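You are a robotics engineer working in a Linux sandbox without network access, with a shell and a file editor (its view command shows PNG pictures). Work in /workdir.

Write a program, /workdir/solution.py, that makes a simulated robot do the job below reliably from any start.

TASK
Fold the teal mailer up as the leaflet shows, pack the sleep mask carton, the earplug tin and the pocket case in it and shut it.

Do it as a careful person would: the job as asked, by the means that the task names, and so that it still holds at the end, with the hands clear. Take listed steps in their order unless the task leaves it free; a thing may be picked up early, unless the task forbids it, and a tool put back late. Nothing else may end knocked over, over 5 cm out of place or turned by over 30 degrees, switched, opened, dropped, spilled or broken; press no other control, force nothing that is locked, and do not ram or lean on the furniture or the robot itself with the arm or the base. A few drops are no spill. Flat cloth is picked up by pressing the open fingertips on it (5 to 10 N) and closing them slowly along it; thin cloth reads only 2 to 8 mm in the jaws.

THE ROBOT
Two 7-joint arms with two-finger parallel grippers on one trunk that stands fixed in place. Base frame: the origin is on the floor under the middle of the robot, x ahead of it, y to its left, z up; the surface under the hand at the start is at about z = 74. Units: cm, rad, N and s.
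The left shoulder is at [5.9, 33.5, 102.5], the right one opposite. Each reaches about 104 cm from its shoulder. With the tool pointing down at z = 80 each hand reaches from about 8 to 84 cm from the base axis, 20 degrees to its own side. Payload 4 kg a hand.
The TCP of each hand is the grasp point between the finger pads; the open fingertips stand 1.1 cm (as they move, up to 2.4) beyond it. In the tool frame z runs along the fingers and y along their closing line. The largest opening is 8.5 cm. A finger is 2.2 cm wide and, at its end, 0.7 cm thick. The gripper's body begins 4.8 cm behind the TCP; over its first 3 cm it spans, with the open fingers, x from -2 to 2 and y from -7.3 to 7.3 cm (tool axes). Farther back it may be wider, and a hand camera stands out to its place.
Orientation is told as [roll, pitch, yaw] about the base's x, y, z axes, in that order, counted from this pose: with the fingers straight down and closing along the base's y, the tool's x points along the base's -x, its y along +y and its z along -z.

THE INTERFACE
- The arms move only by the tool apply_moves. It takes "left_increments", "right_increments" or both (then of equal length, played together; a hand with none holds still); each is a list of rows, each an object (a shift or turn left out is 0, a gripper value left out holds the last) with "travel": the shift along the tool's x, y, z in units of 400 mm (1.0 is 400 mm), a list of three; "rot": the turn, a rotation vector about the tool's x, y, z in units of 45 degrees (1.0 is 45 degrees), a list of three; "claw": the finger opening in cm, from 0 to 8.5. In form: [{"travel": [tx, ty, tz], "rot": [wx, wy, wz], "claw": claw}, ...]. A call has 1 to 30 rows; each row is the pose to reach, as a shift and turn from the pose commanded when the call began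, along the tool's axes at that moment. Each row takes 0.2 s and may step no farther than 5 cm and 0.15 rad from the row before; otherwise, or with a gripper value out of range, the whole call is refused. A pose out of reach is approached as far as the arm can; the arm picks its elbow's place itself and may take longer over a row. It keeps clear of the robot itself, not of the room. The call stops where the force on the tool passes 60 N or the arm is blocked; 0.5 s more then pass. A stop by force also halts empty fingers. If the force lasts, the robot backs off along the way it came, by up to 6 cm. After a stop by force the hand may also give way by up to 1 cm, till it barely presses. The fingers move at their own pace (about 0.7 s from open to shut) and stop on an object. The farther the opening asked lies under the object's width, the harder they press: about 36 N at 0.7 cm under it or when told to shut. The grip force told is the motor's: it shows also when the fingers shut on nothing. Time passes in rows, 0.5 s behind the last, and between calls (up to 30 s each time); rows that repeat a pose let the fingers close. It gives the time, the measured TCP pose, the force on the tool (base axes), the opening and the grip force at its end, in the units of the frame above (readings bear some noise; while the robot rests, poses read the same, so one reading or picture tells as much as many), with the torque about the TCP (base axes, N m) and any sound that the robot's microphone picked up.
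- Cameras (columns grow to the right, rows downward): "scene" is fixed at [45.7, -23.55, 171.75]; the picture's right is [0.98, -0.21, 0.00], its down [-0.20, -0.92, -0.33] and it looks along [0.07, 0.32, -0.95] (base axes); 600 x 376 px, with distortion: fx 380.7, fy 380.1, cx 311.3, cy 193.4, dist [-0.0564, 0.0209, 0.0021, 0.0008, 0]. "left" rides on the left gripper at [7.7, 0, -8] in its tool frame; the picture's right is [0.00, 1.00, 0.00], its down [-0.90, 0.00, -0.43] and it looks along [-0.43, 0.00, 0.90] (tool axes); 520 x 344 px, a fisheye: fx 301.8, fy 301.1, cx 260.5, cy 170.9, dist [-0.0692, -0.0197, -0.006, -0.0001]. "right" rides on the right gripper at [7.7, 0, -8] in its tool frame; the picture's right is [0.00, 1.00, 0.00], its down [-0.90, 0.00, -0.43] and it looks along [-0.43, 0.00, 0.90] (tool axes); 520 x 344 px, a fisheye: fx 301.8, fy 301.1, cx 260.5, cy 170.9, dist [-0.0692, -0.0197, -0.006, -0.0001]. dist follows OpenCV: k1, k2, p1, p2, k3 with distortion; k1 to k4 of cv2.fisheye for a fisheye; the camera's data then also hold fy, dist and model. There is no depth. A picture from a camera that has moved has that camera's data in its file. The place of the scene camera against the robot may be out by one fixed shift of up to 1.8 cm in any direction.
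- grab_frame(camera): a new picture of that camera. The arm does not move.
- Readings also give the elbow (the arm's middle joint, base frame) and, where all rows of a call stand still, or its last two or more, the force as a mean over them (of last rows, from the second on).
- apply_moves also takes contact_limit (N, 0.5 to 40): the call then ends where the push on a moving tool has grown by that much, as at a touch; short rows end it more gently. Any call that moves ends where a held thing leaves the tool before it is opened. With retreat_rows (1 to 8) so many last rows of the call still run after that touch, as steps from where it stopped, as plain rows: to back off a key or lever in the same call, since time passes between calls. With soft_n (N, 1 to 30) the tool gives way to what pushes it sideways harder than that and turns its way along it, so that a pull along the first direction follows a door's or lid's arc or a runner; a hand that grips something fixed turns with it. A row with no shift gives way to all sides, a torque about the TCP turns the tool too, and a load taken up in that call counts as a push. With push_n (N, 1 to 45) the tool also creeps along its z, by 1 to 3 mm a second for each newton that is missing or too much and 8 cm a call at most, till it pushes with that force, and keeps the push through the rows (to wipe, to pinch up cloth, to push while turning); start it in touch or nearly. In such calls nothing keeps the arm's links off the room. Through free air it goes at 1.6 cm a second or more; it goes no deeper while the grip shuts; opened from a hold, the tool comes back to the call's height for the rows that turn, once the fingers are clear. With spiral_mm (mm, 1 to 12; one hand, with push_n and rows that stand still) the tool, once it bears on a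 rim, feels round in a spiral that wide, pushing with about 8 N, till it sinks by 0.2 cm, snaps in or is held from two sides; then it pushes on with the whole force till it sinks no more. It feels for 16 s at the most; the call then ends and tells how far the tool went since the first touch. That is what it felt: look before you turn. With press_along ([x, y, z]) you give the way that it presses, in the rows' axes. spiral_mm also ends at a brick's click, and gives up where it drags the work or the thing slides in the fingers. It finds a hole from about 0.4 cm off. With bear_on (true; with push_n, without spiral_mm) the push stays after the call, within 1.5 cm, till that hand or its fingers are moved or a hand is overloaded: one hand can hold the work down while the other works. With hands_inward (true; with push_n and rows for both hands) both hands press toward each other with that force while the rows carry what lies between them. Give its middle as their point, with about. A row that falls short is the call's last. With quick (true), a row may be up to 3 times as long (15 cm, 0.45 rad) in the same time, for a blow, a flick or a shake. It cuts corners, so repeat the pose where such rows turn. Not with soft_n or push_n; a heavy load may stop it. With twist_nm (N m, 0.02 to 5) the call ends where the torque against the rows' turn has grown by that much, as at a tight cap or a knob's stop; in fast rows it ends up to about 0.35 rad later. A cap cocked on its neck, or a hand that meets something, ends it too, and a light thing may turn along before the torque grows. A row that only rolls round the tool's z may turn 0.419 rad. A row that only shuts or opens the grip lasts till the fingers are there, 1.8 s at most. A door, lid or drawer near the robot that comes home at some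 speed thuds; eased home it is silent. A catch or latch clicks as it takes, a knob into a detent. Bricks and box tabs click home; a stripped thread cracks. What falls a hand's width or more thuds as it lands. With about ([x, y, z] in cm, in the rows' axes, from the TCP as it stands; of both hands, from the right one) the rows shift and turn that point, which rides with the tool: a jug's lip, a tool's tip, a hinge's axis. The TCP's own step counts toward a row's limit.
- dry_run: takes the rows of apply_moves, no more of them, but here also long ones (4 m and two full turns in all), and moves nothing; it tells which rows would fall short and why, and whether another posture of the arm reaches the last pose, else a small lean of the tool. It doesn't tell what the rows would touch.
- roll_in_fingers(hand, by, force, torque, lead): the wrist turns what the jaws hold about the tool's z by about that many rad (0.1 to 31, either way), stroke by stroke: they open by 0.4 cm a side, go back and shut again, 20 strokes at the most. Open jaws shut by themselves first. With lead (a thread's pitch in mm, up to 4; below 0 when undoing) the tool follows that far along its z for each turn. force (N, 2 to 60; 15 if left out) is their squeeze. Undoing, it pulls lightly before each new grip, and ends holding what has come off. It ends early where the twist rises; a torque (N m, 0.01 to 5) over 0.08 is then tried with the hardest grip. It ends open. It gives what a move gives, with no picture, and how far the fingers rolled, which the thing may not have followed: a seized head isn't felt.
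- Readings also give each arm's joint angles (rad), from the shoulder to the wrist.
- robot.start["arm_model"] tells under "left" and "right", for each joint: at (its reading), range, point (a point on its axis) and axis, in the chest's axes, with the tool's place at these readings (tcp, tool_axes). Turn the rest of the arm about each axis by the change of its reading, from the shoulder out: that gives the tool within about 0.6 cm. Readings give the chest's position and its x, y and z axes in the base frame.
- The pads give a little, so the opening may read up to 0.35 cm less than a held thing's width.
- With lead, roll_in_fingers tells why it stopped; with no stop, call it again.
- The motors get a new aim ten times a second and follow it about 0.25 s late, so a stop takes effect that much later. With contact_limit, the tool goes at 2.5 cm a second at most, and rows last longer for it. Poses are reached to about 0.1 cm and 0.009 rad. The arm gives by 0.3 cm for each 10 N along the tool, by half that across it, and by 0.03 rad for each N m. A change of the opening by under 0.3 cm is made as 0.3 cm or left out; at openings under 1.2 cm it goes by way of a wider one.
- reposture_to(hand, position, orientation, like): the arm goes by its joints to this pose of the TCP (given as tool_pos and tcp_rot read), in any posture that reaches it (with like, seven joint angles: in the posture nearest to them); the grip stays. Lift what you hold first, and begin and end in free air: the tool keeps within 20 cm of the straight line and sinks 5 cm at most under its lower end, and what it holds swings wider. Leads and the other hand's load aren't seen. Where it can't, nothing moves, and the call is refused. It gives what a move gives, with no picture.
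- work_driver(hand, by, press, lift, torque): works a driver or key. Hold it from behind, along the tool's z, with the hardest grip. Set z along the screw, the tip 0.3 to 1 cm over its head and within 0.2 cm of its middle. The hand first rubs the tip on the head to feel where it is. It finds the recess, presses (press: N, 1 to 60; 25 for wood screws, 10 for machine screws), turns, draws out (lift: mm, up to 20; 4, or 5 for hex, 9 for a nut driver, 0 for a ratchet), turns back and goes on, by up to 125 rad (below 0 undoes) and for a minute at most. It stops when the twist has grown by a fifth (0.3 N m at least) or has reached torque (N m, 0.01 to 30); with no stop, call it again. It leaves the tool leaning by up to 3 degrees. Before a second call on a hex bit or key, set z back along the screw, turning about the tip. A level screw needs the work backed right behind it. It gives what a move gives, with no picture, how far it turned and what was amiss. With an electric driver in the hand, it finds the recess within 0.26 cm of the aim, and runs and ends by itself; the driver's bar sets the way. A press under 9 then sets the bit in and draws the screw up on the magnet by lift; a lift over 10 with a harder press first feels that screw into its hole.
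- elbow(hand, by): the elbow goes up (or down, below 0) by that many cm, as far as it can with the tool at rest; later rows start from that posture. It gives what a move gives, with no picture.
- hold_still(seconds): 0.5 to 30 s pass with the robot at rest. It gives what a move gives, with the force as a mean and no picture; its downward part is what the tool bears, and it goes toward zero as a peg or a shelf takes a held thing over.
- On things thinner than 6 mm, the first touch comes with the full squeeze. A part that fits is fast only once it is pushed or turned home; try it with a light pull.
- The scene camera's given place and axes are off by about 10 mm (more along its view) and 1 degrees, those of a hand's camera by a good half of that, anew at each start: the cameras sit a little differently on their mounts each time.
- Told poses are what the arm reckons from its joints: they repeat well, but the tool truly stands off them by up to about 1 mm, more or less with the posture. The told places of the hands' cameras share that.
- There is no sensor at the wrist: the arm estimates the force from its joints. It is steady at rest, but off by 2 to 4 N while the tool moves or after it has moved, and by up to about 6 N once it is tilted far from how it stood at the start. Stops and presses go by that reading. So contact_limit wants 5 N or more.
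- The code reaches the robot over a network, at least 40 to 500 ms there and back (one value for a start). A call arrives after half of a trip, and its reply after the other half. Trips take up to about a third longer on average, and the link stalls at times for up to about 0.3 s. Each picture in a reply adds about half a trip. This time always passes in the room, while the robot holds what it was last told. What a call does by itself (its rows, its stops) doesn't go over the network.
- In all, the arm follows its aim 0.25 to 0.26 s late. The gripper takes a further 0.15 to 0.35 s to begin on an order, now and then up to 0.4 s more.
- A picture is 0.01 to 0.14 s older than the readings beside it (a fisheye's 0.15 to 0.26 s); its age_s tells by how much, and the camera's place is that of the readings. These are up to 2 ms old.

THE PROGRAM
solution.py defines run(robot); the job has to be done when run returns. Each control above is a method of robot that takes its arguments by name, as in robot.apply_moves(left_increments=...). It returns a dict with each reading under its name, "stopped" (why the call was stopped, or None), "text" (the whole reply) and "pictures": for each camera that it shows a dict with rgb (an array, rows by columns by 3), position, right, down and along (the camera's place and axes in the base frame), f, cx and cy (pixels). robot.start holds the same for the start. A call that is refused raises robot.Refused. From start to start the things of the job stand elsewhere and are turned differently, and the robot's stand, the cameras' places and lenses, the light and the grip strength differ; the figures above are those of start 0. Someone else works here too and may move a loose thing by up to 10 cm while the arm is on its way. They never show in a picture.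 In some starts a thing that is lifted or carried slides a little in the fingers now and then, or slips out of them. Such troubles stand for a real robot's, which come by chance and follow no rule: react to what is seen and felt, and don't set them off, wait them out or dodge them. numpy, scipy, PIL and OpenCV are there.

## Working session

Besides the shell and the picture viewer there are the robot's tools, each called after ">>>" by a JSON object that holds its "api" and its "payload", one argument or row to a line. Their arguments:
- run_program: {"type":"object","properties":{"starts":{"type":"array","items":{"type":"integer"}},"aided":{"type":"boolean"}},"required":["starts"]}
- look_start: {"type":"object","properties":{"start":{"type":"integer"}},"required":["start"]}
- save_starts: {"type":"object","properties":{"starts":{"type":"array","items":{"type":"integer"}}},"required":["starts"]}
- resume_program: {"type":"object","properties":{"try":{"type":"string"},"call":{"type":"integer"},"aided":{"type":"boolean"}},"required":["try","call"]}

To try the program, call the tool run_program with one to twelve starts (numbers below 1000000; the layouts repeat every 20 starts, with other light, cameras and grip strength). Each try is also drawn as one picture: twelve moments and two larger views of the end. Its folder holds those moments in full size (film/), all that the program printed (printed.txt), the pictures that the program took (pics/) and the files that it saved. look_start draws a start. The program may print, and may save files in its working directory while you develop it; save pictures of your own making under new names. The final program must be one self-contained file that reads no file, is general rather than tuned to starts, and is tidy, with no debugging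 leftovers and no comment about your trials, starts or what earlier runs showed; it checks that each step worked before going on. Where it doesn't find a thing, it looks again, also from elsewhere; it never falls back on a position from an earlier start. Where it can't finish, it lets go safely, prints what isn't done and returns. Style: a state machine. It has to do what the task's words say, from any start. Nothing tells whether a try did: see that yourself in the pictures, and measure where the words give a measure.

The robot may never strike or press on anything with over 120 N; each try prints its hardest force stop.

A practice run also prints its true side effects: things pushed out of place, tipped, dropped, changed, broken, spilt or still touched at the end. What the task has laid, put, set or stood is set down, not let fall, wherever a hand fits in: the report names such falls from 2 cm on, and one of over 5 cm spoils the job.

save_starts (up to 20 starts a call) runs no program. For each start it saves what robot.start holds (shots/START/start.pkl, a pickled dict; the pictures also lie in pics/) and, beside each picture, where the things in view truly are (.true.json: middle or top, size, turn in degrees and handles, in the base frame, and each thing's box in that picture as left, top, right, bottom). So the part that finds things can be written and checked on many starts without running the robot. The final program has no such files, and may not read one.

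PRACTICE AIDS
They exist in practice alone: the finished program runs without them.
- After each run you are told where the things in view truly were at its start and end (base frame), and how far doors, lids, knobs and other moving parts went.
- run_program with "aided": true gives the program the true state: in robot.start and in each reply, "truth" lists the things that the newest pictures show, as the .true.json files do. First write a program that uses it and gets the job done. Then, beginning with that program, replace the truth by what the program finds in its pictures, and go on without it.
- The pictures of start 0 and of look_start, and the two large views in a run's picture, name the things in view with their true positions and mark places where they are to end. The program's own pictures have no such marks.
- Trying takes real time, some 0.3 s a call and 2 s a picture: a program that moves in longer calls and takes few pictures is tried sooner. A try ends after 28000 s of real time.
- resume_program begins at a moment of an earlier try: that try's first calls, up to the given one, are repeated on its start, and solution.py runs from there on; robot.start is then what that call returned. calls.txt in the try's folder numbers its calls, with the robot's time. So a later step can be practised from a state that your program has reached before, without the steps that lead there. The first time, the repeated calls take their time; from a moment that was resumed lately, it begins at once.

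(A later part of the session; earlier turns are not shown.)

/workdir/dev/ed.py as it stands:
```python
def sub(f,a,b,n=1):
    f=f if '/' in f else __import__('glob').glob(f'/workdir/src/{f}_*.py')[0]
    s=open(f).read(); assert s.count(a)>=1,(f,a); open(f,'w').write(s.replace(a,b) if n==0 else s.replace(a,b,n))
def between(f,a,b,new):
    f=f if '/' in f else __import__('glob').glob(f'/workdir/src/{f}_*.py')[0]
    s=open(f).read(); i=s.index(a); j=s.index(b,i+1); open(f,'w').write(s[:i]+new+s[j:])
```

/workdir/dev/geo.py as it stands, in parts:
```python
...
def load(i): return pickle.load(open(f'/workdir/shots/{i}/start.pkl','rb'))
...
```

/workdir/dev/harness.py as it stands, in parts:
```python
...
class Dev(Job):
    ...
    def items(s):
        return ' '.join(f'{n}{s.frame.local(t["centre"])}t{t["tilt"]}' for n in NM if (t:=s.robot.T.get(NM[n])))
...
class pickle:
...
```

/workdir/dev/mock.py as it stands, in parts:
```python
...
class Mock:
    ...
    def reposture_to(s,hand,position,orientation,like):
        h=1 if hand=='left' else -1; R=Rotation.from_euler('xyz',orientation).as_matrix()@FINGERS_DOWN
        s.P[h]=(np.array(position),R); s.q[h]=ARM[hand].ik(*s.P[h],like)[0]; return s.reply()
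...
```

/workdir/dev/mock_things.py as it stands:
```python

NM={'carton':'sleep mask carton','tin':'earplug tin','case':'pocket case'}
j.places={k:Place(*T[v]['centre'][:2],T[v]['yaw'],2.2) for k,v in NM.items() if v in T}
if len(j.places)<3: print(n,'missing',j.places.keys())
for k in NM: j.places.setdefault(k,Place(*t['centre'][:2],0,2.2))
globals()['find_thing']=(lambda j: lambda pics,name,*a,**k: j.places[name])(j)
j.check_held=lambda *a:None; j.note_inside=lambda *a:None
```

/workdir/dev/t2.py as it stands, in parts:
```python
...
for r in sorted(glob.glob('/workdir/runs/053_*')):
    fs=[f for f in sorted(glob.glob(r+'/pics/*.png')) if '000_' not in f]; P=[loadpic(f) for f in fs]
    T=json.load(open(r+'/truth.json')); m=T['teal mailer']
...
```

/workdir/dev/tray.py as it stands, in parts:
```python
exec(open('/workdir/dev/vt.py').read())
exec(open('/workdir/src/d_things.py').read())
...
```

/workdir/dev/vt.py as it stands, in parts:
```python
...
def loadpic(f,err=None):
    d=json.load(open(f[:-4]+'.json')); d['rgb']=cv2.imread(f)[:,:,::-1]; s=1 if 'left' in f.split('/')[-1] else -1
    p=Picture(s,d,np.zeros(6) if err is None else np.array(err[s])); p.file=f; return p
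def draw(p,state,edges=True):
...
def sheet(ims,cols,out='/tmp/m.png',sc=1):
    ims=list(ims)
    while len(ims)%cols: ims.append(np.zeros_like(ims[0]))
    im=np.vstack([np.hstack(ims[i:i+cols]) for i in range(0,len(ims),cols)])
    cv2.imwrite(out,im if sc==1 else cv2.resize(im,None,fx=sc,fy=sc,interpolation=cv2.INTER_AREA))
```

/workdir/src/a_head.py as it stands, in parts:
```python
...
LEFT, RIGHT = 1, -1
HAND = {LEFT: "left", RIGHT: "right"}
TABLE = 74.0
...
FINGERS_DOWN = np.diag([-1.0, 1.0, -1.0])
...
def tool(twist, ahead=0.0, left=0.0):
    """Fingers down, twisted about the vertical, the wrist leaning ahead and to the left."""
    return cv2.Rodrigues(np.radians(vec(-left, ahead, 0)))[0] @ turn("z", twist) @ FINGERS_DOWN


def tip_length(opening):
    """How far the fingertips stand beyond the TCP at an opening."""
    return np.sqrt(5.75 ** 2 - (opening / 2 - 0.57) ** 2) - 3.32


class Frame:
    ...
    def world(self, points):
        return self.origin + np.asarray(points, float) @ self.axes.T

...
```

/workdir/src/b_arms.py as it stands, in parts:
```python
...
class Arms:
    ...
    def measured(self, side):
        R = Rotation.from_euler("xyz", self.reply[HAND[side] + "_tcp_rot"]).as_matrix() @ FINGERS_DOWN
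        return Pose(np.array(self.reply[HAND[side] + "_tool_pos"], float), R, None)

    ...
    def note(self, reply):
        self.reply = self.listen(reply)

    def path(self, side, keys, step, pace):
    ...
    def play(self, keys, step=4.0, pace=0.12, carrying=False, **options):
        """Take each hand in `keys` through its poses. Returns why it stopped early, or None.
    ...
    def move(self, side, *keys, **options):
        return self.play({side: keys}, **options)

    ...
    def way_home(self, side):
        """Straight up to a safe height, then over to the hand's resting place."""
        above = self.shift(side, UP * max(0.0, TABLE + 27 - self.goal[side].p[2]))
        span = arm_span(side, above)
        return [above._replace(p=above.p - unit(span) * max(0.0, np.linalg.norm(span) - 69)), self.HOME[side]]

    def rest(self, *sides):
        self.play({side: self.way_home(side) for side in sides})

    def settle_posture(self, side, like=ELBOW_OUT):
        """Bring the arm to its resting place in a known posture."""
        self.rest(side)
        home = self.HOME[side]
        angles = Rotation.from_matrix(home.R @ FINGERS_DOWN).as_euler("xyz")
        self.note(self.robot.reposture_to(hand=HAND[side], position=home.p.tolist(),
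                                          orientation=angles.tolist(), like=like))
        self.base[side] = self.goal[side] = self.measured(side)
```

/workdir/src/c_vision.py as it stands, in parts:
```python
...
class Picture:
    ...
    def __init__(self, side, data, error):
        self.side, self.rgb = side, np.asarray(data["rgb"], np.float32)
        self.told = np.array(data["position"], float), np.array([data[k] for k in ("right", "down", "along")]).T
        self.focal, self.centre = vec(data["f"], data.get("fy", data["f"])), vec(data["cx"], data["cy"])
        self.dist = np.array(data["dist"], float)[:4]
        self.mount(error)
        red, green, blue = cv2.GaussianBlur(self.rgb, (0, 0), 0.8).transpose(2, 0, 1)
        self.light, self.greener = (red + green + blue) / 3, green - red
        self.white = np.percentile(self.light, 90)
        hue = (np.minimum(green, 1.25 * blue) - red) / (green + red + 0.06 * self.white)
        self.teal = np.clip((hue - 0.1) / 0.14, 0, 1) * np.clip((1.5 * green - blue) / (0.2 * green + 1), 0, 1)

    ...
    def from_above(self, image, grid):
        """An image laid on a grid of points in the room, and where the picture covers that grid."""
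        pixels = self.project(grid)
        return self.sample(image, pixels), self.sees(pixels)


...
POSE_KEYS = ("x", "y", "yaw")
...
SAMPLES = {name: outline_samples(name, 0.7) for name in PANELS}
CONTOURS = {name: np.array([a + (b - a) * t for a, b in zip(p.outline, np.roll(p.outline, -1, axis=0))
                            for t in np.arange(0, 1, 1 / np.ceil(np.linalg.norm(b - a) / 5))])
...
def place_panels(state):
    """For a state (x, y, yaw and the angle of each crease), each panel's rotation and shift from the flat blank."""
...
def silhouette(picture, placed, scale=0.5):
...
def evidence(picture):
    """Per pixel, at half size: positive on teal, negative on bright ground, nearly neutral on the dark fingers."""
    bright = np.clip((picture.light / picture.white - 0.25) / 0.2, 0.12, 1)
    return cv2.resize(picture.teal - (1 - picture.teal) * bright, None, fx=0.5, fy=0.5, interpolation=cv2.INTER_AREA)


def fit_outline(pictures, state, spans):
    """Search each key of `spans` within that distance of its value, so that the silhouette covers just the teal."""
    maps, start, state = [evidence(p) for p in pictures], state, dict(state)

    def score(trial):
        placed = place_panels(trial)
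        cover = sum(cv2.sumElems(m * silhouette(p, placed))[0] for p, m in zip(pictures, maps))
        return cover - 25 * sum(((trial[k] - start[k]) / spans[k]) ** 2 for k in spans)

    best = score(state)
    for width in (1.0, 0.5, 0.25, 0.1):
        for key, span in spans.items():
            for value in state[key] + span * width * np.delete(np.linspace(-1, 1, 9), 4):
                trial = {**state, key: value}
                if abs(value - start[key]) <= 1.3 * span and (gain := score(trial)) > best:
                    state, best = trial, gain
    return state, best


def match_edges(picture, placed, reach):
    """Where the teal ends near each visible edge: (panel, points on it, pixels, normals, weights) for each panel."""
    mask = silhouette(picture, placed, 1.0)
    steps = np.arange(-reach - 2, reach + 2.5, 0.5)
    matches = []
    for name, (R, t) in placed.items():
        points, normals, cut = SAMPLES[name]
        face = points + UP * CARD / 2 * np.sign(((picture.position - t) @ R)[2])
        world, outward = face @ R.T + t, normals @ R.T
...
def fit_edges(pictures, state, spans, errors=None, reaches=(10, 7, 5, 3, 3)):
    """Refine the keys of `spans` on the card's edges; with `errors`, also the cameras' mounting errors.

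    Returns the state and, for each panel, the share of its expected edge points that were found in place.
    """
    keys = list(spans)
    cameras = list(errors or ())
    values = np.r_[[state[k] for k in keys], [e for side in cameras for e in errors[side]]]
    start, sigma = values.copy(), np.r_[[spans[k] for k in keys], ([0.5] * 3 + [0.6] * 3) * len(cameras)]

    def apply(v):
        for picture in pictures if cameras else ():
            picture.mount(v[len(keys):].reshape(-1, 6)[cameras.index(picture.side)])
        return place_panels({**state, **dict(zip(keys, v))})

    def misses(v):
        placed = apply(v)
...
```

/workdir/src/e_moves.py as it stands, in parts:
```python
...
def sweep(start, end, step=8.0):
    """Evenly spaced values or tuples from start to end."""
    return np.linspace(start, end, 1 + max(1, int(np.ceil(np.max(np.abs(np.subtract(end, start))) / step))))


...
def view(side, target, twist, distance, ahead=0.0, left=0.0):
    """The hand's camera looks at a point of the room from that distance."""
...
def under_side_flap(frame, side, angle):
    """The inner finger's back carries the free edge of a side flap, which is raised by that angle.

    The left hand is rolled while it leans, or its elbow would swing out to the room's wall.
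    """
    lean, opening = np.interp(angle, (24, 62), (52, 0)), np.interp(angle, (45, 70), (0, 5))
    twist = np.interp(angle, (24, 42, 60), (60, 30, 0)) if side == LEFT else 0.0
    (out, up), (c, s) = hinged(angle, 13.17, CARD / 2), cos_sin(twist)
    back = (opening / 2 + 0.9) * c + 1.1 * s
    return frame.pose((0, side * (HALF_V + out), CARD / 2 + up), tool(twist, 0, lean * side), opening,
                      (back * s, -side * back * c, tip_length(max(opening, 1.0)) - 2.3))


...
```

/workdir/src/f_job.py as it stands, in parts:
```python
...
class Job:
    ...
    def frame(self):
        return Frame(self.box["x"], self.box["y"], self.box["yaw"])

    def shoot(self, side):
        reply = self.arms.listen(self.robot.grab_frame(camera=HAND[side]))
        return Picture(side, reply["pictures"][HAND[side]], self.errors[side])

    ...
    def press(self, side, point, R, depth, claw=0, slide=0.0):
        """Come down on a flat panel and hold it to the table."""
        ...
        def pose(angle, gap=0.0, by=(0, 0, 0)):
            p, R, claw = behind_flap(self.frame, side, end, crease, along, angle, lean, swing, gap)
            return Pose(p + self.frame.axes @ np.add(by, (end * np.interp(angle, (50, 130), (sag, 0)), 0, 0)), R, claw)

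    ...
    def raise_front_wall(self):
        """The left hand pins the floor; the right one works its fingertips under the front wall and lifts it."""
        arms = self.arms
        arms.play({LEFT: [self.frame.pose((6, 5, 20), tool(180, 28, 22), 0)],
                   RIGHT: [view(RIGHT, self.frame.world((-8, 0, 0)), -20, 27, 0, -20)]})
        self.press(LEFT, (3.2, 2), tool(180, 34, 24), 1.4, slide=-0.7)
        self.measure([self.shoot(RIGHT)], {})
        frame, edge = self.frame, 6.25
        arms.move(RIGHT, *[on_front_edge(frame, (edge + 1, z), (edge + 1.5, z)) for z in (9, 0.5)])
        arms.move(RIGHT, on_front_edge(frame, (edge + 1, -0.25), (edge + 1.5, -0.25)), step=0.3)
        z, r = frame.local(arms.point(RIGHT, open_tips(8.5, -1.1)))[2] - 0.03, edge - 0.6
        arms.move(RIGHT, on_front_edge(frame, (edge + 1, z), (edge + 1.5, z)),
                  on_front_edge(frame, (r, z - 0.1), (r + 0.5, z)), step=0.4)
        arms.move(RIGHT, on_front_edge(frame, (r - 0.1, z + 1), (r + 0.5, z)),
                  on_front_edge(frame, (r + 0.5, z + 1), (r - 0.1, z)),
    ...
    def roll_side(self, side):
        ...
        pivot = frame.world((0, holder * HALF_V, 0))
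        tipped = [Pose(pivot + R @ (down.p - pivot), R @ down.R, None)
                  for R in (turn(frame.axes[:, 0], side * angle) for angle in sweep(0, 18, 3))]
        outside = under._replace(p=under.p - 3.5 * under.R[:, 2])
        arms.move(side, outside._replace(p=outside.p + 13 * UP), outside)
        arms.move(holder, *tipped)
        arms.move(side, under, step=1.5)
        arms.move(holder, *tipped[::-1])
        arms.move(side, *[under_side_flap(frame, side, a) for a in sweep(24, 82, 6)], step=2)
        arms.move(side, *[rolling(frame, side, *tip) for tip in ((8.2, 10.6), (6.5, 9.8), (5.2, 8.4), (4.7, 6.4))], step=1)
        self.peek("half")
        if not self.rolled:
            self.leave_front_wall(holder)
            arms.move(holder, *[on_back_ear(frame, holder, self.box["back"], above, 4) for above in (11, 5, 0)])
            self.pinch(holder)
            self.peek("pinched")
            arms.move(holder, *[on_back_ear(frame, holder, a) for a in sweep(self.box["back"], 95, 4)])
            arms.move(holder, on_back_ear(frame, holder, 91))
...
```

```bash
cd /workdir; python3 - <<'E'
exec(open('/workdir/dev/ed.py').read())
between('b','    def settle_posture','XXX',"") if False else None
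s=open('/workdir/src/b_arms.py').read(); i=s.index('    def settle_posture')
s=s[:i]+'''    def swing_elbow(self, side, like):
        """Without moving the hand, take the posture that is nearest to these joint angles."""
        p, R = self.goal[side][:2]
        angles = Rotation.from_matrix(R @ FINGERS_DOWN).as_euler("xyz")
        self.note(self.robot.reposture_to(hand=HAND[side], position=p.tolist(), orientation=angles.tolist(), like=like))
        self.base[side] = self.goal[side] = self.measured(side)

    def settle_posture(self, side, like=ELBOW_OUT):
        """Bring the arm to its resting place in a known posture."""
        self.rest(side)
        self.swing_elbow(side, like)


'''
open('/workdir/src/b_arms.py','w').write(s)
sub('f','''        arms.play({LEFT: [self.frame.pose((6, 5, 20), tool(180, 28, 22), 0)],
                   RIGHT: [view(RIGHT, self.frame.world((-8, 0, 0)), -20, 27, 0, -20)]})
        self.press(LEFT, (3.2, 2), tool(180, 34, 24), 1.4, slide=-0.7)
''','''        arms.play({LEFT: [self.frame.pose((6, 5, 20), tool(180, 28, 28), 0)], RIGHT: arms.way_home(RIGHT)})
        arms.swing_elbow(LEFT, [-0.5, 1.05, -0.45, 1.1, 0.2, 1.9, 0.1])
        self.press(LEFT, (3.2, 2), tool(180, 32, 28), 1.4, slide=-0.7)
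        arms.move(RIGHT, view(RIGHT, self.frame.world((-8, 0, 0)), -20, 27, 0, -20))
''')
sub('f','''        arms.move(side, *[under_side_flap(frame, side, a) for a in sweep(24, 82, 6)], step=2)
''','''        for stretch in ((24, 34), (34, 48), (48, 64), (64, 82)):
            arms.move(side, *[under_side_flap(frame, side, a) for a in sweep(*stretch, 4)[1:]], step=1, pace=0.06)
''')
sub('e','tip_length(max(opening, 1.0)) - 2.3))','tip_length(max(opening, 1.0)) - np.interp(angle, (45, 70), (2.7, 2.3))))')
E
python3 dev/mock.py "[0,1,2,6,9,10,13,17,18]";  python3 dev/mock.py "[10]" raise_front_wall | head -4; python3 dev/mock.py "[2]" raise_front_wall | head -4
```

```text
0 e32 end(47,10) t578:
1 e22 end(45,10) t590: [square_up y59@0] [raise_back_wall y65@18] [roll_left_side y59@8]
2 e22 end(45,10) t607: [roll_left_side y59@8]
6 e19 end(45,13) t601: [square_up y62@0] [raise_front_wall arms13@8] [raise_back_wall y64@18] [fold_left_ears y65@8] [roll_left_side y62@6]
9 e27 end(45,10) t597: [raise_front_wall y59@15] [raise_back_wall y60@18] [fold_left_ears y61@8] [roll_left_side y59@8]
10 e32 end(47,15) t619: [square_up y59@6] [raise_front_wall y63@15 arms15@8] [raise_back_wall y63@0] [fold_left_ears y66@8] [fold_right_ears y59@0] [roll_right_side y59@32] [roll_left_side y64@6] [shut_lid y60@2]
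13 e28 end(45,10) t612: [square_up y64@0] [roll_left_side y59@8]
17 e28 end(45,10) t613: [roll_left_side y59@8]
18 e21 end(45,10) t575: [raise_back_wall y67@18] [roll_left_side y59@8]
10 e32 end(47,15) t619: [square_up y59@6] [raise_front_wall y63@15 arms15@8] [raise_back_wall y63@0] [fold_left_ears y66@8] [fold_right_ears y59@0] [roll_right_side y59@32] [roll_left_side y64@6] [shut_lid y60@2]
8 [54.4 34.2 95.8] [ 39.1  39.2 127.7] [-0.2  0.9  0.2  0.9 -0.5  1.9  0.3] 0.0 | [ 43. -38. 102.] [ 13.5 -36.4 143.8]
10 [51.8 31.1 77.8] [ 41.6  49.1 118.2] [-0.4  1.2 -0.5  1.1  0.   1.5  0. ] 0.0 | [ 43. -38. 102.] [ 13.5 -36.4 143.8]
11 [51.1 31.1 75.4] [ 41.9  49.4 117.1] [-0.4  1.2 -0.5  1.1  0.   1.5  0.1] 0.0 | [ 43. -38. 102.] [ 13.5 -36.4 143.8]
2 e22 end(45,10) t607: [roll_left_side y59@8]
8 [44.4 20.3 95.8] [ 31.6  31.6 135.9] [ 0.1  0.7  0.2  1.5 -0.5  1.6  0.2] 0.0 | [ 43. -38. 102.] [ 13.4 -38.  143.6]
10 [41.7 17.3 77.8] [ 40.6  44.  123.7] [-0.3  1.  -0.6  1.6 -0.1  1.1 -0.1] 0.0 | [ 43. -38. 102.] [ 13.4 -38.  143.6]
11 [41.  17.3 75.4] [ 41.4  44.1 122.3] [-0.3  1.1 -0.5  1.6 -0.1  1.1 -0.1] 0.0 | [ 43. -38. 102.] [ 13.4 -38.  143.6]
```

```bash
cd /workdir; cat > dev/looks.py <<'E'
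exec(open('/workdir/dev/vt.py').read())
import pickle,os
def ab(k): return k[:2].upper() if isinstance(k,str) else HAND[k[1]][0]+''.join(w[0] for w in k[0].split())
def records(pat):
    for f in sorted(glob.glob(f'/workdir/runs/{pat}/look*.pkl')):
        r=pickle.load(open(f,'rb')); r['file']=f; yield r
def pics(r):
    D=os.path.dirname(r['file']); calls=[l.split() for l in open(D+'/calls.txt') if l[0].isdigit()]
    F=[f for f in sorted(glob.glob(D+'/pics/*.png')) if not os.path.basename(f).startswith('000')]
    G=[int(c[0]) for c in calls if c[-1]=='grab_frame']
    assert len(F)==len(G),(len(F),len(G),D)
    return [loadpic(F[G.index(n)],r['errors']) for n,s in r['pics']]
E
cat > /tmp/a.py <<'E'
exec(open('/workdir/dev/looks.py').read())
R=[r for r in records('077_start5') if r['state'] not in ('square_up',)]
ims=[]
for r in R:
    P=pics(r); print(r['file'][-8:-4],r['state'],[p.file[-13:] for p in P])
    if r['state'] in('raise_front_wall','raise_back_wall','fold_left_ears','fold_right_ears','fold_wings','shut_lid'): ims.append(draw(P[-1 if r['state']!='fold_left_ears' else 0],r['fit'],False))
sheet(ims[1:13],4,sc=0.9)
E
python3 /tmp/a.py
```

```text
0080 raise_front_wall ['102_right.png']
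0093 raise_front_wall ['/118_left.png', '119_right.png']
0114 raise_back_wall ['/144_left.png']
0126 raise_back_wall ['/157_left.png', '158_right.png']
0134 fold_left_ears ['/167_left.png']
0141 fold_left_ears ['/175_left.png']
0146 fold_left_ears ['/180_left.png', '181_right.png']
0155 fold_right_ears ['191_right.png']
0162 fold_right_ears ['199_right.png']
0217 roll_right_side ['/257_left.png', '258_right.png']
0225 roll_left_side ['/266_left.png']
0259 roll_left_side ['/301_left.png', '302_right.png']
0357 fold_wings ['/404_left.png', '405_right.png']
0368 fold_wings ['/416_left.png', '417_right.png']
0410 shut_lid ['/459_left.png', '460_right.png']
```

View /tmp/m.png

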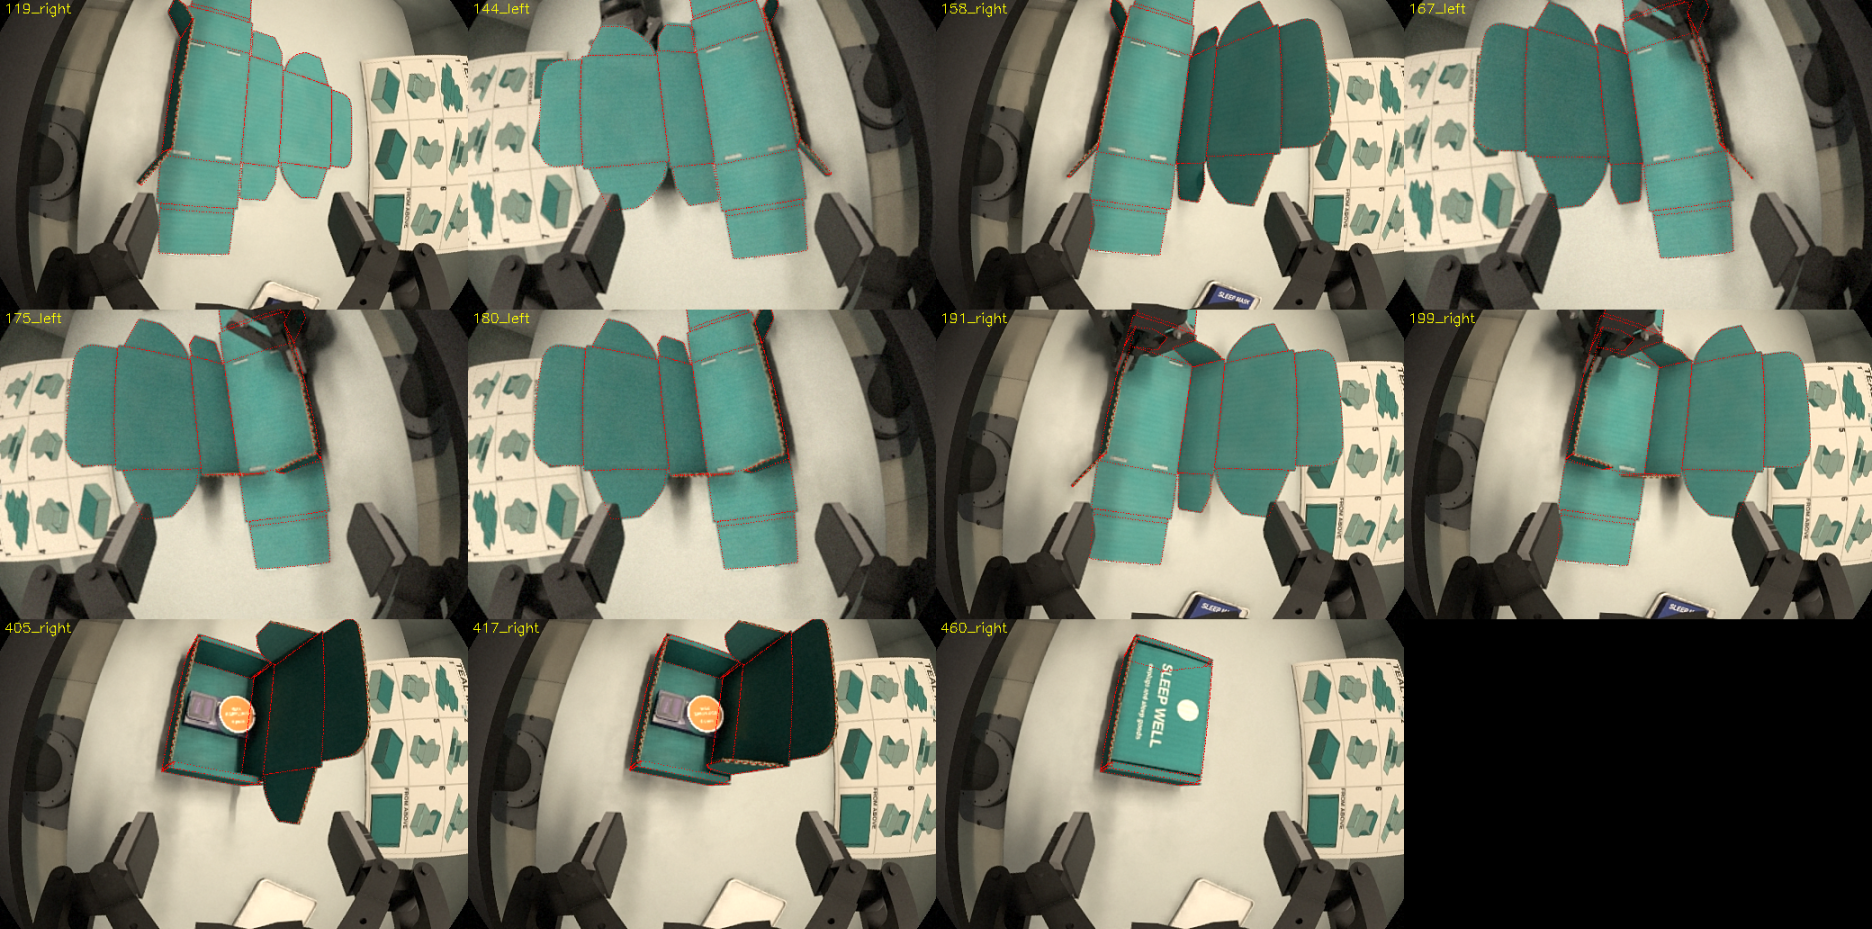

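```bash
cd /workdir; python3 - <<'E'
exec(open('/workdir/dev/ed.py').read())
sub('c','''        self.teal = np.clip(''','''        redder = cv2.morphologyEx((red - green) / (red + green + 0.2 * self.white), cv2.MORPH_TOPHAT, np.ones((9, 9)))
        self.cut = cv2.GaussianBlur(np.clip((redder - 0.04) / 0.12, 0, 1), (0, 0), 1.5)
        self.teal = np.clip(''')
between('c','def fit_outline','def match_edges','''def fit_outline(pictures, state, spans):
    """Search each key of `spans` within that distance of its value.

    The silhouette has to cover just the teal, and the card's cut edges have to lie on thin brown lines.
    """
    maps, start, state = [evidence(p) for p in pictures], state, dict(state)

    def score(trial):
        placed = place_panels(trial)
        cuts = np.vstack([CUTS[name] @ R.T + t for name, (R, t) in placed.items()])
        total = -10 * sum(((trial[k] - start[k]) / spans[k]) ** 2 for k in spans)
        for picture, image in zip(pictures, maps):
            total += cv2.sumElems(image * silhouette(picture, placed))[0]
            total += CUTW * np.multiply(*picture.from_above(picture.cut, cuts[None])).sum()
        return total

    best = score(state)
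    for width in (1.0, 1.0, 0.4, 0.15):
        for key, span in spans.items():
            for value in state[key] + np.linspace(-1, 1, 2 * max(4, int(span * width / 5))) * span * width:
                trial = {**state, key: value}
                if abs(value - start[key]) <= 1.2 * span and (gain := score(trial)) > best:
                    state, best = trial, gain
    return state, best


''')
sub('c','CONTOURS = {','CUTW = 10\nCUTS = {name: points[cut] for name, (points, _, cut) in SAMPLES.items()}\nCONTOURS = {')
E
cat > /tmp/a.py <<'E'
exec(open('/workdir/dev/looks.py').read())
import sys
CUTW=float(sys.argv[1])
def fit(P,prior,spans):
    spans={"x": 2.0, "y": 2.0, "yaw": 6.0,**spans}; o=fit_outline(P,prior,spans)[0]; b,sup=fit_edges(P,o,spans); return o,b,np.concatenate(list(sup.values())).mean()
def one(r):
    P=pics(r); t=r['truth']; st=r['state']; pr=dict(r['prior']); sp={k:v for k,v in r['spans'].items()}; jobs=[('n',pr,sp)]
    side=P[0].side
    if st.endswith('ears') and len(P)==1:
        ears=[(n,side) for n in ('back ear','front ear')]
        jobs=[(f'e{a}',{**pr,**{e:a for e in ears}},{'back':10,**{e:130 for e in ears}}) for a in (80,-30)]
    if st=='fold_wings':
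        W=[('wing',s) for s in HAND]; jobs=[(f'w{a}',{**pr,**{e:a for e in W}},{'lid':10,**{e:90 for e in W}}) for a in (85,0)]
    out=[]
    for tag,pr,sp in jobs:
        if not sp: continue
        t0=time.time(); o,b,s=fit(P,pr,sp)
        out.append((st,tag,r['file'][14:-4],s,{k:(o[k],b[k],t[k]) for k in list(POSE_KEYS)+list(sp) if k in t},time.time()-t0))
    return out
from multiprocessing import Pool
R=[r for pat in ('077_*','072_start[139]') for r in records(pat) if r['state']!='square_up']
with Pool(2) as p: O=sum(p.map(one,R),[])
E={}
for st,tag,f,s,d,dt in O:
    for k,(o,b,t) in d.items(): E.setdefault(st,{}).setdefault(k if k in POSE_KEYS else ab(k),[]).append((o-t,b-t))
    bad={ab(k):np.round(v).tolist() for k,v in d.items() if abs(v[1]-v[2])>9}
    if bad: print(st,tag,f,round(s,2),bad)
for st,d in E.items(): print(st,' '.join(f'{k} {np.abs(v).max(0)[0]:.1f}/{np.abs(v).max(0)[1]:.1f}' for k,v in d.items()))
print(np.mean([o[-1] for o in O]))
E
time python3 /tmp/a.py 10
```

```text
fold_left_ears e80 077_start0/look0111 0.91 {'lfe': [177.0, 177.0, -32.0]}
fold_left_ears e-30 077_start0/look0111 0.9 {'lfe': [92.0, 183.0, -32.0]}
fold_left_ears e80 077_start0/look0118 0.86 {'lfe': [177.0, 177.0, 78.0]}
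fold_right_ears e80 077_start0/look0132 0.79 {'rfe': [174.0, 174.0, -34.0]}
fold_right_ears e-30 077_start0/look0132 0.79 {'rfe': [92.0, 183.0, -34.0]}
fold_right_ears e80 077_start0/look0139 0.81 {'rbe': [87.0, 87.0, 76.0], 'rfe': [174.0, 174.0, 84.0]}
fold_right_ears e-30 077_start0/look0139 0.81 {'rbe': [87.0, 87.0, 76.0]}
roll_right_side n 077_start0/look0194 0.77 {'ri': [73.0, 68.0, 86.0]}
fold_left_ears e80 077_start15/look0118 0.81 {'lfe': [177.0, 180.0, -37.0]}
fold_left_ears e-30 077_start15/look0118 0.8 {'lfe': [90.0, 90.0, -37.0]}
fold_right_ears e80 077_start15/look0139 0.79 {'rfe': [174.0, 174.0, -38.0]}
fold_right_ears e-30 077_start15/look0139 0.79 {'rfe': [90.0, 182.0, -38.0]}
fold_right_ears e80 077_start15/look0146 0.79 {'rbe': [88.0, 88.0, 78.0], 'rfe': [175.0, 175.0, 83.0]}
fold_right_ears e-30 077_start15/look0146 0.79 {'rbe': [90.0, 90.0, 78.0]}
roll_right_side n 077_start15/look0202 0.78 {'ri': [74.0, 69.0, 86.0]}
roll_left_side n 077_start15/look0243 0.81 {'li': [74.0, 73.0, 86.0]}
fold_left_ears e80 077_start18/look0110 0.86 {'lfe': [177.0, 177.0, -30.0]}
fold_left_ears e-30 077_start18/look0110 0.86 {'lfe': [92.0, 183.0, -30.0]}
fold_left_ears e80 077_start18/look0117 0.89 {'lbe': [87.0, 87.0, 78.0], 'lfe': [177.0, 177.0, 82.0]}
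fold_right_ears e80 077_start18/look0131 0.77 {'rfe': [174.0, 174.0, -33.0]}
fold_right_ears e-30 077_start18/look0131 0.77 {'rfe': [92.0, 94.0, -33.0]}
fold_right_ears e80 077_start18/look0138 0.77 {'rbe': [87.0, 87.0, 77.0], 'rfe': [174.0, 174.0, 81.0]}
fold_right_ears e-30 077_start18/look0138 0.77 {'rbe': [87.0, 87.0, 77.0]}
roll_right_side n 077_start18/look0185 0.79 {'ri': [76.0, 69.0, 86.0]}
roll_left_side n 077_start18/look0235 0.86 {'li': [74.0, 70.0, 86.0]}
fold_left_ears e80 077_start2/look0110 0.93 {'lfe': [177.0, 177.0, -33.0]}
fold_left_ears e-30 077_start2/look0110 0.91 {'lfe': [95.0, 97.0, -33.0]}
fold_left_ears e80 077_start2/look0117 0.88 {'lbe': [87.0, 87.0, 78.0], 'lfe': [174.0, 174.0, 80.0]}
fold_right_ears e80 077_start2/look0131 0.81 {'rfe': [174.0, 174.0, -35.0]}
fold_right_ears e-30 077_start2/look0131 0.81 {'rfe': [92.0, 183.0, -35.0]}
fold_right_ears e80 077_start2/look0138 0.79 {'rbe': [88.0, 88.0, 77.0], 'rfe': [174.0, 174.0, 85.0]}
fold_right_ears e-30 077_start2/look0138 0.79 {'rbe': [90.0, 90.0, 77.0]}
shut_lid n 077_start2/look0414 0.83 {'LI': [94.0, 134.0, 92.0]}
fold_left_ears e80 077_start4/look0118 0.9 {'lfe': [177.0, 177.0, -29.0]}
fold_left_ears e-30 077_start4/look0118 0.9 {'lfe': [95.0, 182.0, -29.0]}
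fold_left_ears e80 077_start4/look0125 0.89 {'lfe': [177.0, 177.0, 79.0]}
fold_right_ears e80 077_start4/look0139 0.77 {'rfe': [174.0, 174.0, -32.0]}
fold_right_ears e-30 077_start4/look0139 0.76 {'rfe': [97.0, 181.0, -32.0]}
fold_right_ears e80 077_start4/look0146 0.75 {'rbe': [88.0, 88.0, 79.0], 'rfe': [174.0, 174.0, 81.0]}
fold_right_ears e-30 077_start4/look0146 0.76 {'rbe': [90.0, 90.0, 79.0]}
shut_lid n 077_start4/look0397 0.77 {'LI': [94.0, 117.0, 92.0]}
fold_left_ears e80 077_start5/look0134 0.88 {'lfe': [179.0, 183.0, -34.0]}
fold_left_ears e-30 077_start5/look0134 0.86 {'lfe': [92.0, 116.0, -34.0]}
fold_left_ears e80 077_start5/look0141 0.86 {'lfe': [177.0, 177.0, 80.0]}
fold_right_ears e80 077_start5/look0155 0.78 {'rfe': [174.0, 174.0, -35.0]}
fold_right_ears e-30 077_start5/look0155 0.78 {'rfe': [95.0, 100.0, -35.0]}
fold_right_ears e80 077_start5/look0162 0.76 {'rbe': [90.0, 90.0, 78.0], 'rfe': [174.0, 174.0, 86.0]}
fold_right_ears e-30 077_start5/look0162 0.78 {'rbe': [90.0, 90.0, 78.0]}
roll_right_side n 077_start5/look0217 0.74 {'ri': [65.0, 65.0, 86.0]}
roll_left_side n 077_start5/look0259 0.82 {'li': [75.0, 76.0, 86.0]}
fold_left_ears e80 077_start8/look0118 0.84 {'lfe': [179.0, 182.0, -30.0]}
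fold_left_ears e-30 077_start8/look0118 0.84 {'lfe': [92.0, 182.0, -30.0]}
fold_left_ears e-30 077_start8/look0125 0.85 {'lbe': [90.0, 90.0, 79.0]}
fold_right_ears e80 077_start8/look0139 0.81 {'rfe': [177.0, 177.0, -32.0]}
fold_right_ears e-30 077_start8/look0139 0.81 {'rfe': [95.0, 95.0, -32.0]}
fold_right_ears e80 077_start8/look0146 0.81 {'rbe': [90.0, 90.0, 79.0], 'rfe': [174.0, 174.0, 84.0]}
fold_right_ears e-30 077_start8/look0146 0.81 {'rbe': [90.0, 90.0, 79.0]}
roll_right_side n 077_start8/look0201 0.76 {'ri': [68.0, 68.0, 86.0]}
fold_left_ears e80 072_start1/look0105 0.82 {'lfe': [177.0, 177.0, -28.0]}
fold_left_ears e-30 072_start1/look0105 0.81 {'lfe': [103.0, 106.0, -28.0]}
fold_left_ears e80 072_start1/look0112 0.81 {'lfe': [174.0, 174.0, 86.0]}
fold_right_ears e80 072_start1/look0125 0.75 {'rfe': [174.0, 179.0, -29.0]}
fold_right_ears e-30 072_start1/look0125 0.74 {'rfe': [95.0, 95.0, -29.0]}
fold_right_ears e80 072_start1/look0132 0.74 {'rfe': [174.0, 174.0, 84.0]}
fold_right_ears e-30 072_start1/look0132 0.73 {'rbe': [90.0, 90.0, 77.0]}
fold_left_ears e80 072_start3/look0105 0.85 {'lfe': [174.0, 174.0, -29.0]}
fold_left_ears e-30 072_start3/look0105 0.83 {'lfe': [95.0, 97.0, -29.0]}
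fold_left_ears e80 072_start3/look0112 0.84 {'lbe': [87.0, 87.0, 78.0], 'lfe': [174.0, 174.0, 87.0]}
fold_left_ears e-30 072_start3/look0112 0.84 {'lbe': [87.0, 87.0, 78.0]}
fold_right_ears e80 072_start3/look0125 0.75 {'rfe': [174.0, 174.0, -29.0]}
fold_right_ears e-30 072_start3/look0125 0.73 {'rfe': [92.0, 96.0, -29.0]}
fold_right_ears e80 072_start3/look0132 0.75 {'rfe': [174.0, 174.0, 86.0]}
fold_left_ears e80 072_start9/look0097 0.77 {'lfe': [177.0, 182.0, -28.0]}
fold_left_ears e-30 072_start9/look0097 0.77 {'lfe': [95.0, 182.0, -28.0]}
fold_left_ears e80 072_start9/look0104 0.75 {'lbe': [88.0, 88.0, 78.0], 'lfe': [174.0, 174.0, 80.0]}
fold_right_ears e80 072_start9/look0117 0.69 {'rfe': [174.0, 180.0, -29.0]}
fold_right_ears e-30 072_start9/look0117 0.66 {'rfe': [95.0, 93.0, -29.0]}
fold_right_ears e80 072_start9/look0124 0.73 {'rbe': [88.0, 88.0, 76.0], 'rfe': [172.0, 172.0, 85.0]}
fold_right_ears e-30 072_start9/look0124 0.74 {'rbe': [87.0, 87.0, 76.0]}
raise_front_wall x 0.2/0.2 y 0.1/0.2 yaw 0.9/0.6 FR 2.2/2.4 lfe 4.9/5.4 rfe 2.8/4.4
raise_back_wall x 0.6/0.2 y 0.9/0.1 yaw 1.5/0.6 FR 3.8/3.8 BA 2.1/1.6 LI 2.7/1.3 lbe 8.3/1.6 rbe 7.5/2.0
fold_left_ears x 0.4/0.2 y 0.6/0.2 yaw 0.9/0.5 BA 2.1/1.2 lfe 213.8/217.0 lbe 10.8/10.8
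fold_right_ears x 0.4/0.2 y 0.3/0.2 yaw 0.9/0.5 BA 2.3/1.1 rfe 212.6/220.3 rbe 13.2/13.2
roll_right_side x 0.1/0.3 y 0.1/0.1 yaw 0.4/0.3 ro 4.0/2.5 ri 21.6/21.6 LI 1.6/2.1
roll_left_side x 0.2/0.2 y 0.2/0.1 yaw 0.5/0.5 lo 4.8/1.6 li 12.3/15.9 LI 1.8/0.7
fold_wings x 0.2/0.3 y 0.1/0.1 yaw 0.6/0.6 LI 2.5/1.3 lw 2.8/0.8 rw 2.7/3.1
shut_lid x 0.3/0.2 y 0.1/0.0 yaw 0.8/0.7 LI 2.7/42.9
0.2759104321716697
real	0m24.147s
user	0m45.374s
sys	0m0.515s
```

```bash
cd /workdir; python3 - <<'E'
exec(open('/workdir/dev/ed.py').read())
sub('c','''        total = -10 *''','''        cuts = cuts[cuts[:, 2] > TABLE + 2.5]
        total = -10 *''')
sub('c','''            total += CUTW * np.multiply(*picture.from_above(picture.cut, cuts[None])).sum()
''','''            if len(cuts):
                total += CUTW * np.multiply(*picture.from_above(picture.cut, cuts[None])).sum()
''')
sub('c','''                if abs(value - start[key]) <= 1.2 * span and (gain''','''                possible = key in POSE_KEYS or -70 < value < (94 if key == "lid" else 112)
                if possible and abs(value - start[key]) <= 1.2 * span and (gain''')
sub('c','np.r_[[spans[k] for k in keys], (','np.r_[[min(5, spans[k]) for k in keys], (')
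E
python3 /tmp/a.py 10 | grep -v "'[lr]be': \[[89]" ; python3 /tmp/a.py 5 | tail -9
```

```text
fold_left_ears e80 077_start0/look0111 0.87 {'lfe': [72.0, 72.0, -32.0]}
fold_left_ears e-30 077_start0/look0111 0.87 {'lfe': [72.0, 72.0, -32.0]}
fold_right_ears e80 077_start0/look0132 0.77 {'rfe': [80.0, 80.0, -34.0]}
fold_right_ears e-30 077_start0/look0132 0.77 {'rfe': [77.0, 77.0, -34.0]}
roll_right_side n 077_start0/look0194 0.78 {'ri': [56.0, 56.0, 86.0]}
fold_left_ears e80 077_start15/look0118 0.82 {'lfe': [83.0, 83.0, -37.0]}
fold_left_ears e-30 077_start15/look0118 0.82 {'lfe': [77.0, 77.0, -37.0]}
fold_right_ears e80 077_start15/look0139 0.78 {'rfe': [82.0, 82.0, -38.0]}
fold_right_ears e-30 077_start15/look0139 0.77 {'rfe': [74.0, 74.0, -38.0]}
roll_right_side n 077_start15/look0202 0.78 {'ri': [56.0, 56.0, 86.0]}
roll_left_side n 077_start15/look0243 0.81 {'li': [59.0, 59.0, 86.0]}
fold_left_ears e80 077_start18/look0110 0.84 {'lfe': [72.0, 71.0, -30.0]}
fold_left_ears e-30 077_start18/look0110 0.83 {'lfe': [75.0, 75.0, -30.0]}
fold_right_ears e80 077_start18/look0131 0.75 {'rfe': [77.0, 77.0, -33.0]}
fold_right_ears e-30 077_start18/look0131 0.75 {'rfe': [77.0, 77.0, -33.0]}
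roll_right_side n 077_start18/look0185 0.8 {'ri': [58.0, 58.0, 86.0]}
roll_left_side n 077_start18/look0235 0.86 {'li': [56.0, 56.0, 86.0]}
fold_left_ears e80 077_start2/look0110 0.89 {'lfe': [74.0, 75.0, -33.0]}
fold_left_ears e-30 077_start2/look0110 0.89 {'lfe': [74.0, 74.0, -33.0]}
fold_right_ears e80 077_start2/look0131 0.78 {'rfe': [86.0, 86.0, -35.0]}
fold_right_ears e-30 077_start2/look0131 0.78 {'rfe': [85.0, 85.0, -35.0]}
roll_right_side n 077_start2/look0193 0.79 {'ri': [58.0, 58.0, 86.0]}
roll_left_side n 077_start2/look0243 0.84 {'li': [56.0, 56.0, 86.0]}
fold_left_ears e80 077_start4/look0118 0.87 {'lfe': [78.0, 77.0, -29.0]}
fold_left_ears e-30 077_start4/look0118 0.87 {'lfe': [74.0, 75.0, -29.0]}
fold_right_ears e80 077_start4/look0139 0.73 {'rfe': [77.0, 76.0, -32.0]}
fold_right_ears e-30 077_start4/look0139 0.73 {'rfe': [77.0, 76.0, -32.0]}
roll_left_side n 077_start4/look0244 0.83 {'li': [56.0, 56.0, 86.0]}
fold_left_ears e80 077_start5/look0134 0.85 {'lfe': [77.0, 77.0, -34.0]}
fold_left_ears e-30 077_start5/look0134 0.85 {'lfe': [71.0, 71.0, -34.0]}
fold_right_ears e80 077_start5/look0155 0.76 {'rfe': [77.0, 77.0, -35.0]}
fold_right_ears e-30 077_start5/look0155 0.76 {'rfe': [77.0, 77.0, -35.0]}
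roll_right_side n 077_start5/look0217 0.74 {'ri': [58.0, 58.0, 86.0]}
roll_left_side n 077_start5/look0259 0.81 {'li': [73.0, 73.0, 86.0]}
fold_left_ears e80 077_start8/look0118 0.8 {'lfe': [75.0, 75.0, -30.0]}
fold_left_ears e-30 077_start8/look0118 0.8 {'lfe': [74.0, 75.0, -30.0]}
fold_right_ears e80 077_start8/look0139 0.8 {'rfe': [83.0, 83.0, -32.0]}
fold_right_ears e-30 077_start8/look0139 0.8 {'rfe': [83.0, 83.0, -32.0]}
roll_right_side n 077_start8/look0201 0.76 {'ri': [59.0, 59.0, 86.0]}
fold_left_ears e80 072_start1/look0105 0.79 {'lfe': [72.0, 73.0, -28.0]}
fold_left_ears e-30 072_start1/look0105 0.79 {'lfe': [92.0, 92.0, -28.0]}
fold_right_ears e80 072_start1/look0125 0.72 {'rfe': [83.0, 83.0, -29.0]}
fold_right_ears e-30 072_start1/look0125 0.73 {'rfe': [82.0, 82.0, -29.0]}
fold_left_ears e80 072_start3/look0105 0.82 {'lfe': [69.0, 69.0, -29.0]}
fold_left_ears e-30 072_start3/look0105 0.82 {'lfe': [77.0, 77.0, -29.0]}
fold_right_ears e80 072_start3/look0125 0.73 {'rfe': [75.0, 75.0, -29.0]}
fold_right_ears e-30 072_start3/look0125 0.72 {'rfe': [72.0, 72.0, -29.0]}
fold_left_ears e80 072_start9/look0097 0.76 {'lfe': [69.0, 69.0, -28.0]}
fold_left_ears e-30 072_start9/look0097 0.75 {'lfe': [70.0, 70.0, -28.0]}
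fold_right_ears e80 072_start9/look0117 0.66 {'rfe': [75.0, 75.0, -29.0]}
fold_right_ears e-30 072_start9/look0117 0.66 {'rfe': [75.0, 75.0, -29.0]}
raise_front_wall x 0.2/0.2 y 0.2/0.2 yaw 0.7/0.6 FR 1.4/1.8 lfe 2.7/3.2 rfe 2.1/3.9
raise_back_wall x 0.6/0.2 y 1.0/0.1 yaw 2.1/0.6 FR 3.7/2.8 BA 3.6/1.6 LI 4.7/1.1 lbe 4.9/1.8 rbe 8.6/4.9
fold_left_ears x 0.2/0.2 y 0.6/0.2 yaw 0.9/0.5 BA 2.6/1.5 lfe 120.9/120.9 lbe 11.0/11.0
fold_right_ears x 0.4/0.2 y 0.3/0.2 yaw 0.9/0.5 BA 2.3/1.0 rfe 120.8/120.8 rbe 13.0/13.0
roll_right_side x 0.1/0.2 y 0.1/0.1 yaw 0.4/0.4 ro 3.7/1.4 ri 30.6/30.6 LI 1.6/2.1
roll_left_side x 0.2/0.2 y 0.1/0.1 yaw 0.2/0.5 lo 3.7/1.4 li 30.4/30.4 LI 1.4/0.7
fold_wings x 0.2/0.3 y 0.1/0.1 yaw 0.6/0.6 LI 2.5/1.3 lw 4.2/0.8 rw 2.7/2.9
shut_lid x 0.3/0.2 y 0.1/0.0 yaw 0.9/0.7 LI 1.3/6.3
0.25607970262029367
raise_front_wall x 0.2/0.2 y 0.2/0.2 yaw 0.9/0.6 FR 1.9/1.9 lfe 3.4/3.2 rfe 4.0/3.9
raise_back_wall x 0.7/0.2 y 1.0/0.1 yaw 2.1/0.6 FR 4.7/4.1 BA 3.2/1.6 LI 3.0/1.3 lbe 4.9/1.8 rbe 10.0/6.6
fold_left_ears x 0.8/0.2 y 0.6/0.2 yaw 2.6/0.5 BA 4.1/1.6 lfe 120.9/120.9 lbe 11.0/11.0
fold_right_ears x 0.4/0.2 y 0.3/0.2 yaw 0.9/0.5 BA 2.3/0.9 rfe 120.7/120.7 rbe 13.0/13.0
roll_right_side x 0.1/0.3 y 0.1/0.1 yaw 0.3/0.4 ro 3.3/1.4 ri 30.4/30.4 LI 1.6/2.1
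roll_left_side x 0.2/0.2 y 0.1/0.1 yaw 0.5/0.5 lo 3.7/1.4 li 12.0/12.1 LI 2.0/0.7
fold_wings x 0.5/0.3 y 0.1/0.1 yaw 0.9/0.6 LI 2.5/1.3 lw 8.0/0.8 rw 4.6/3.3
shut_lid x 0.3/0.2 y 0.1/0.0 yaw 1.1/0.7 LI 0.8/5.8
0.2530740188185576
```

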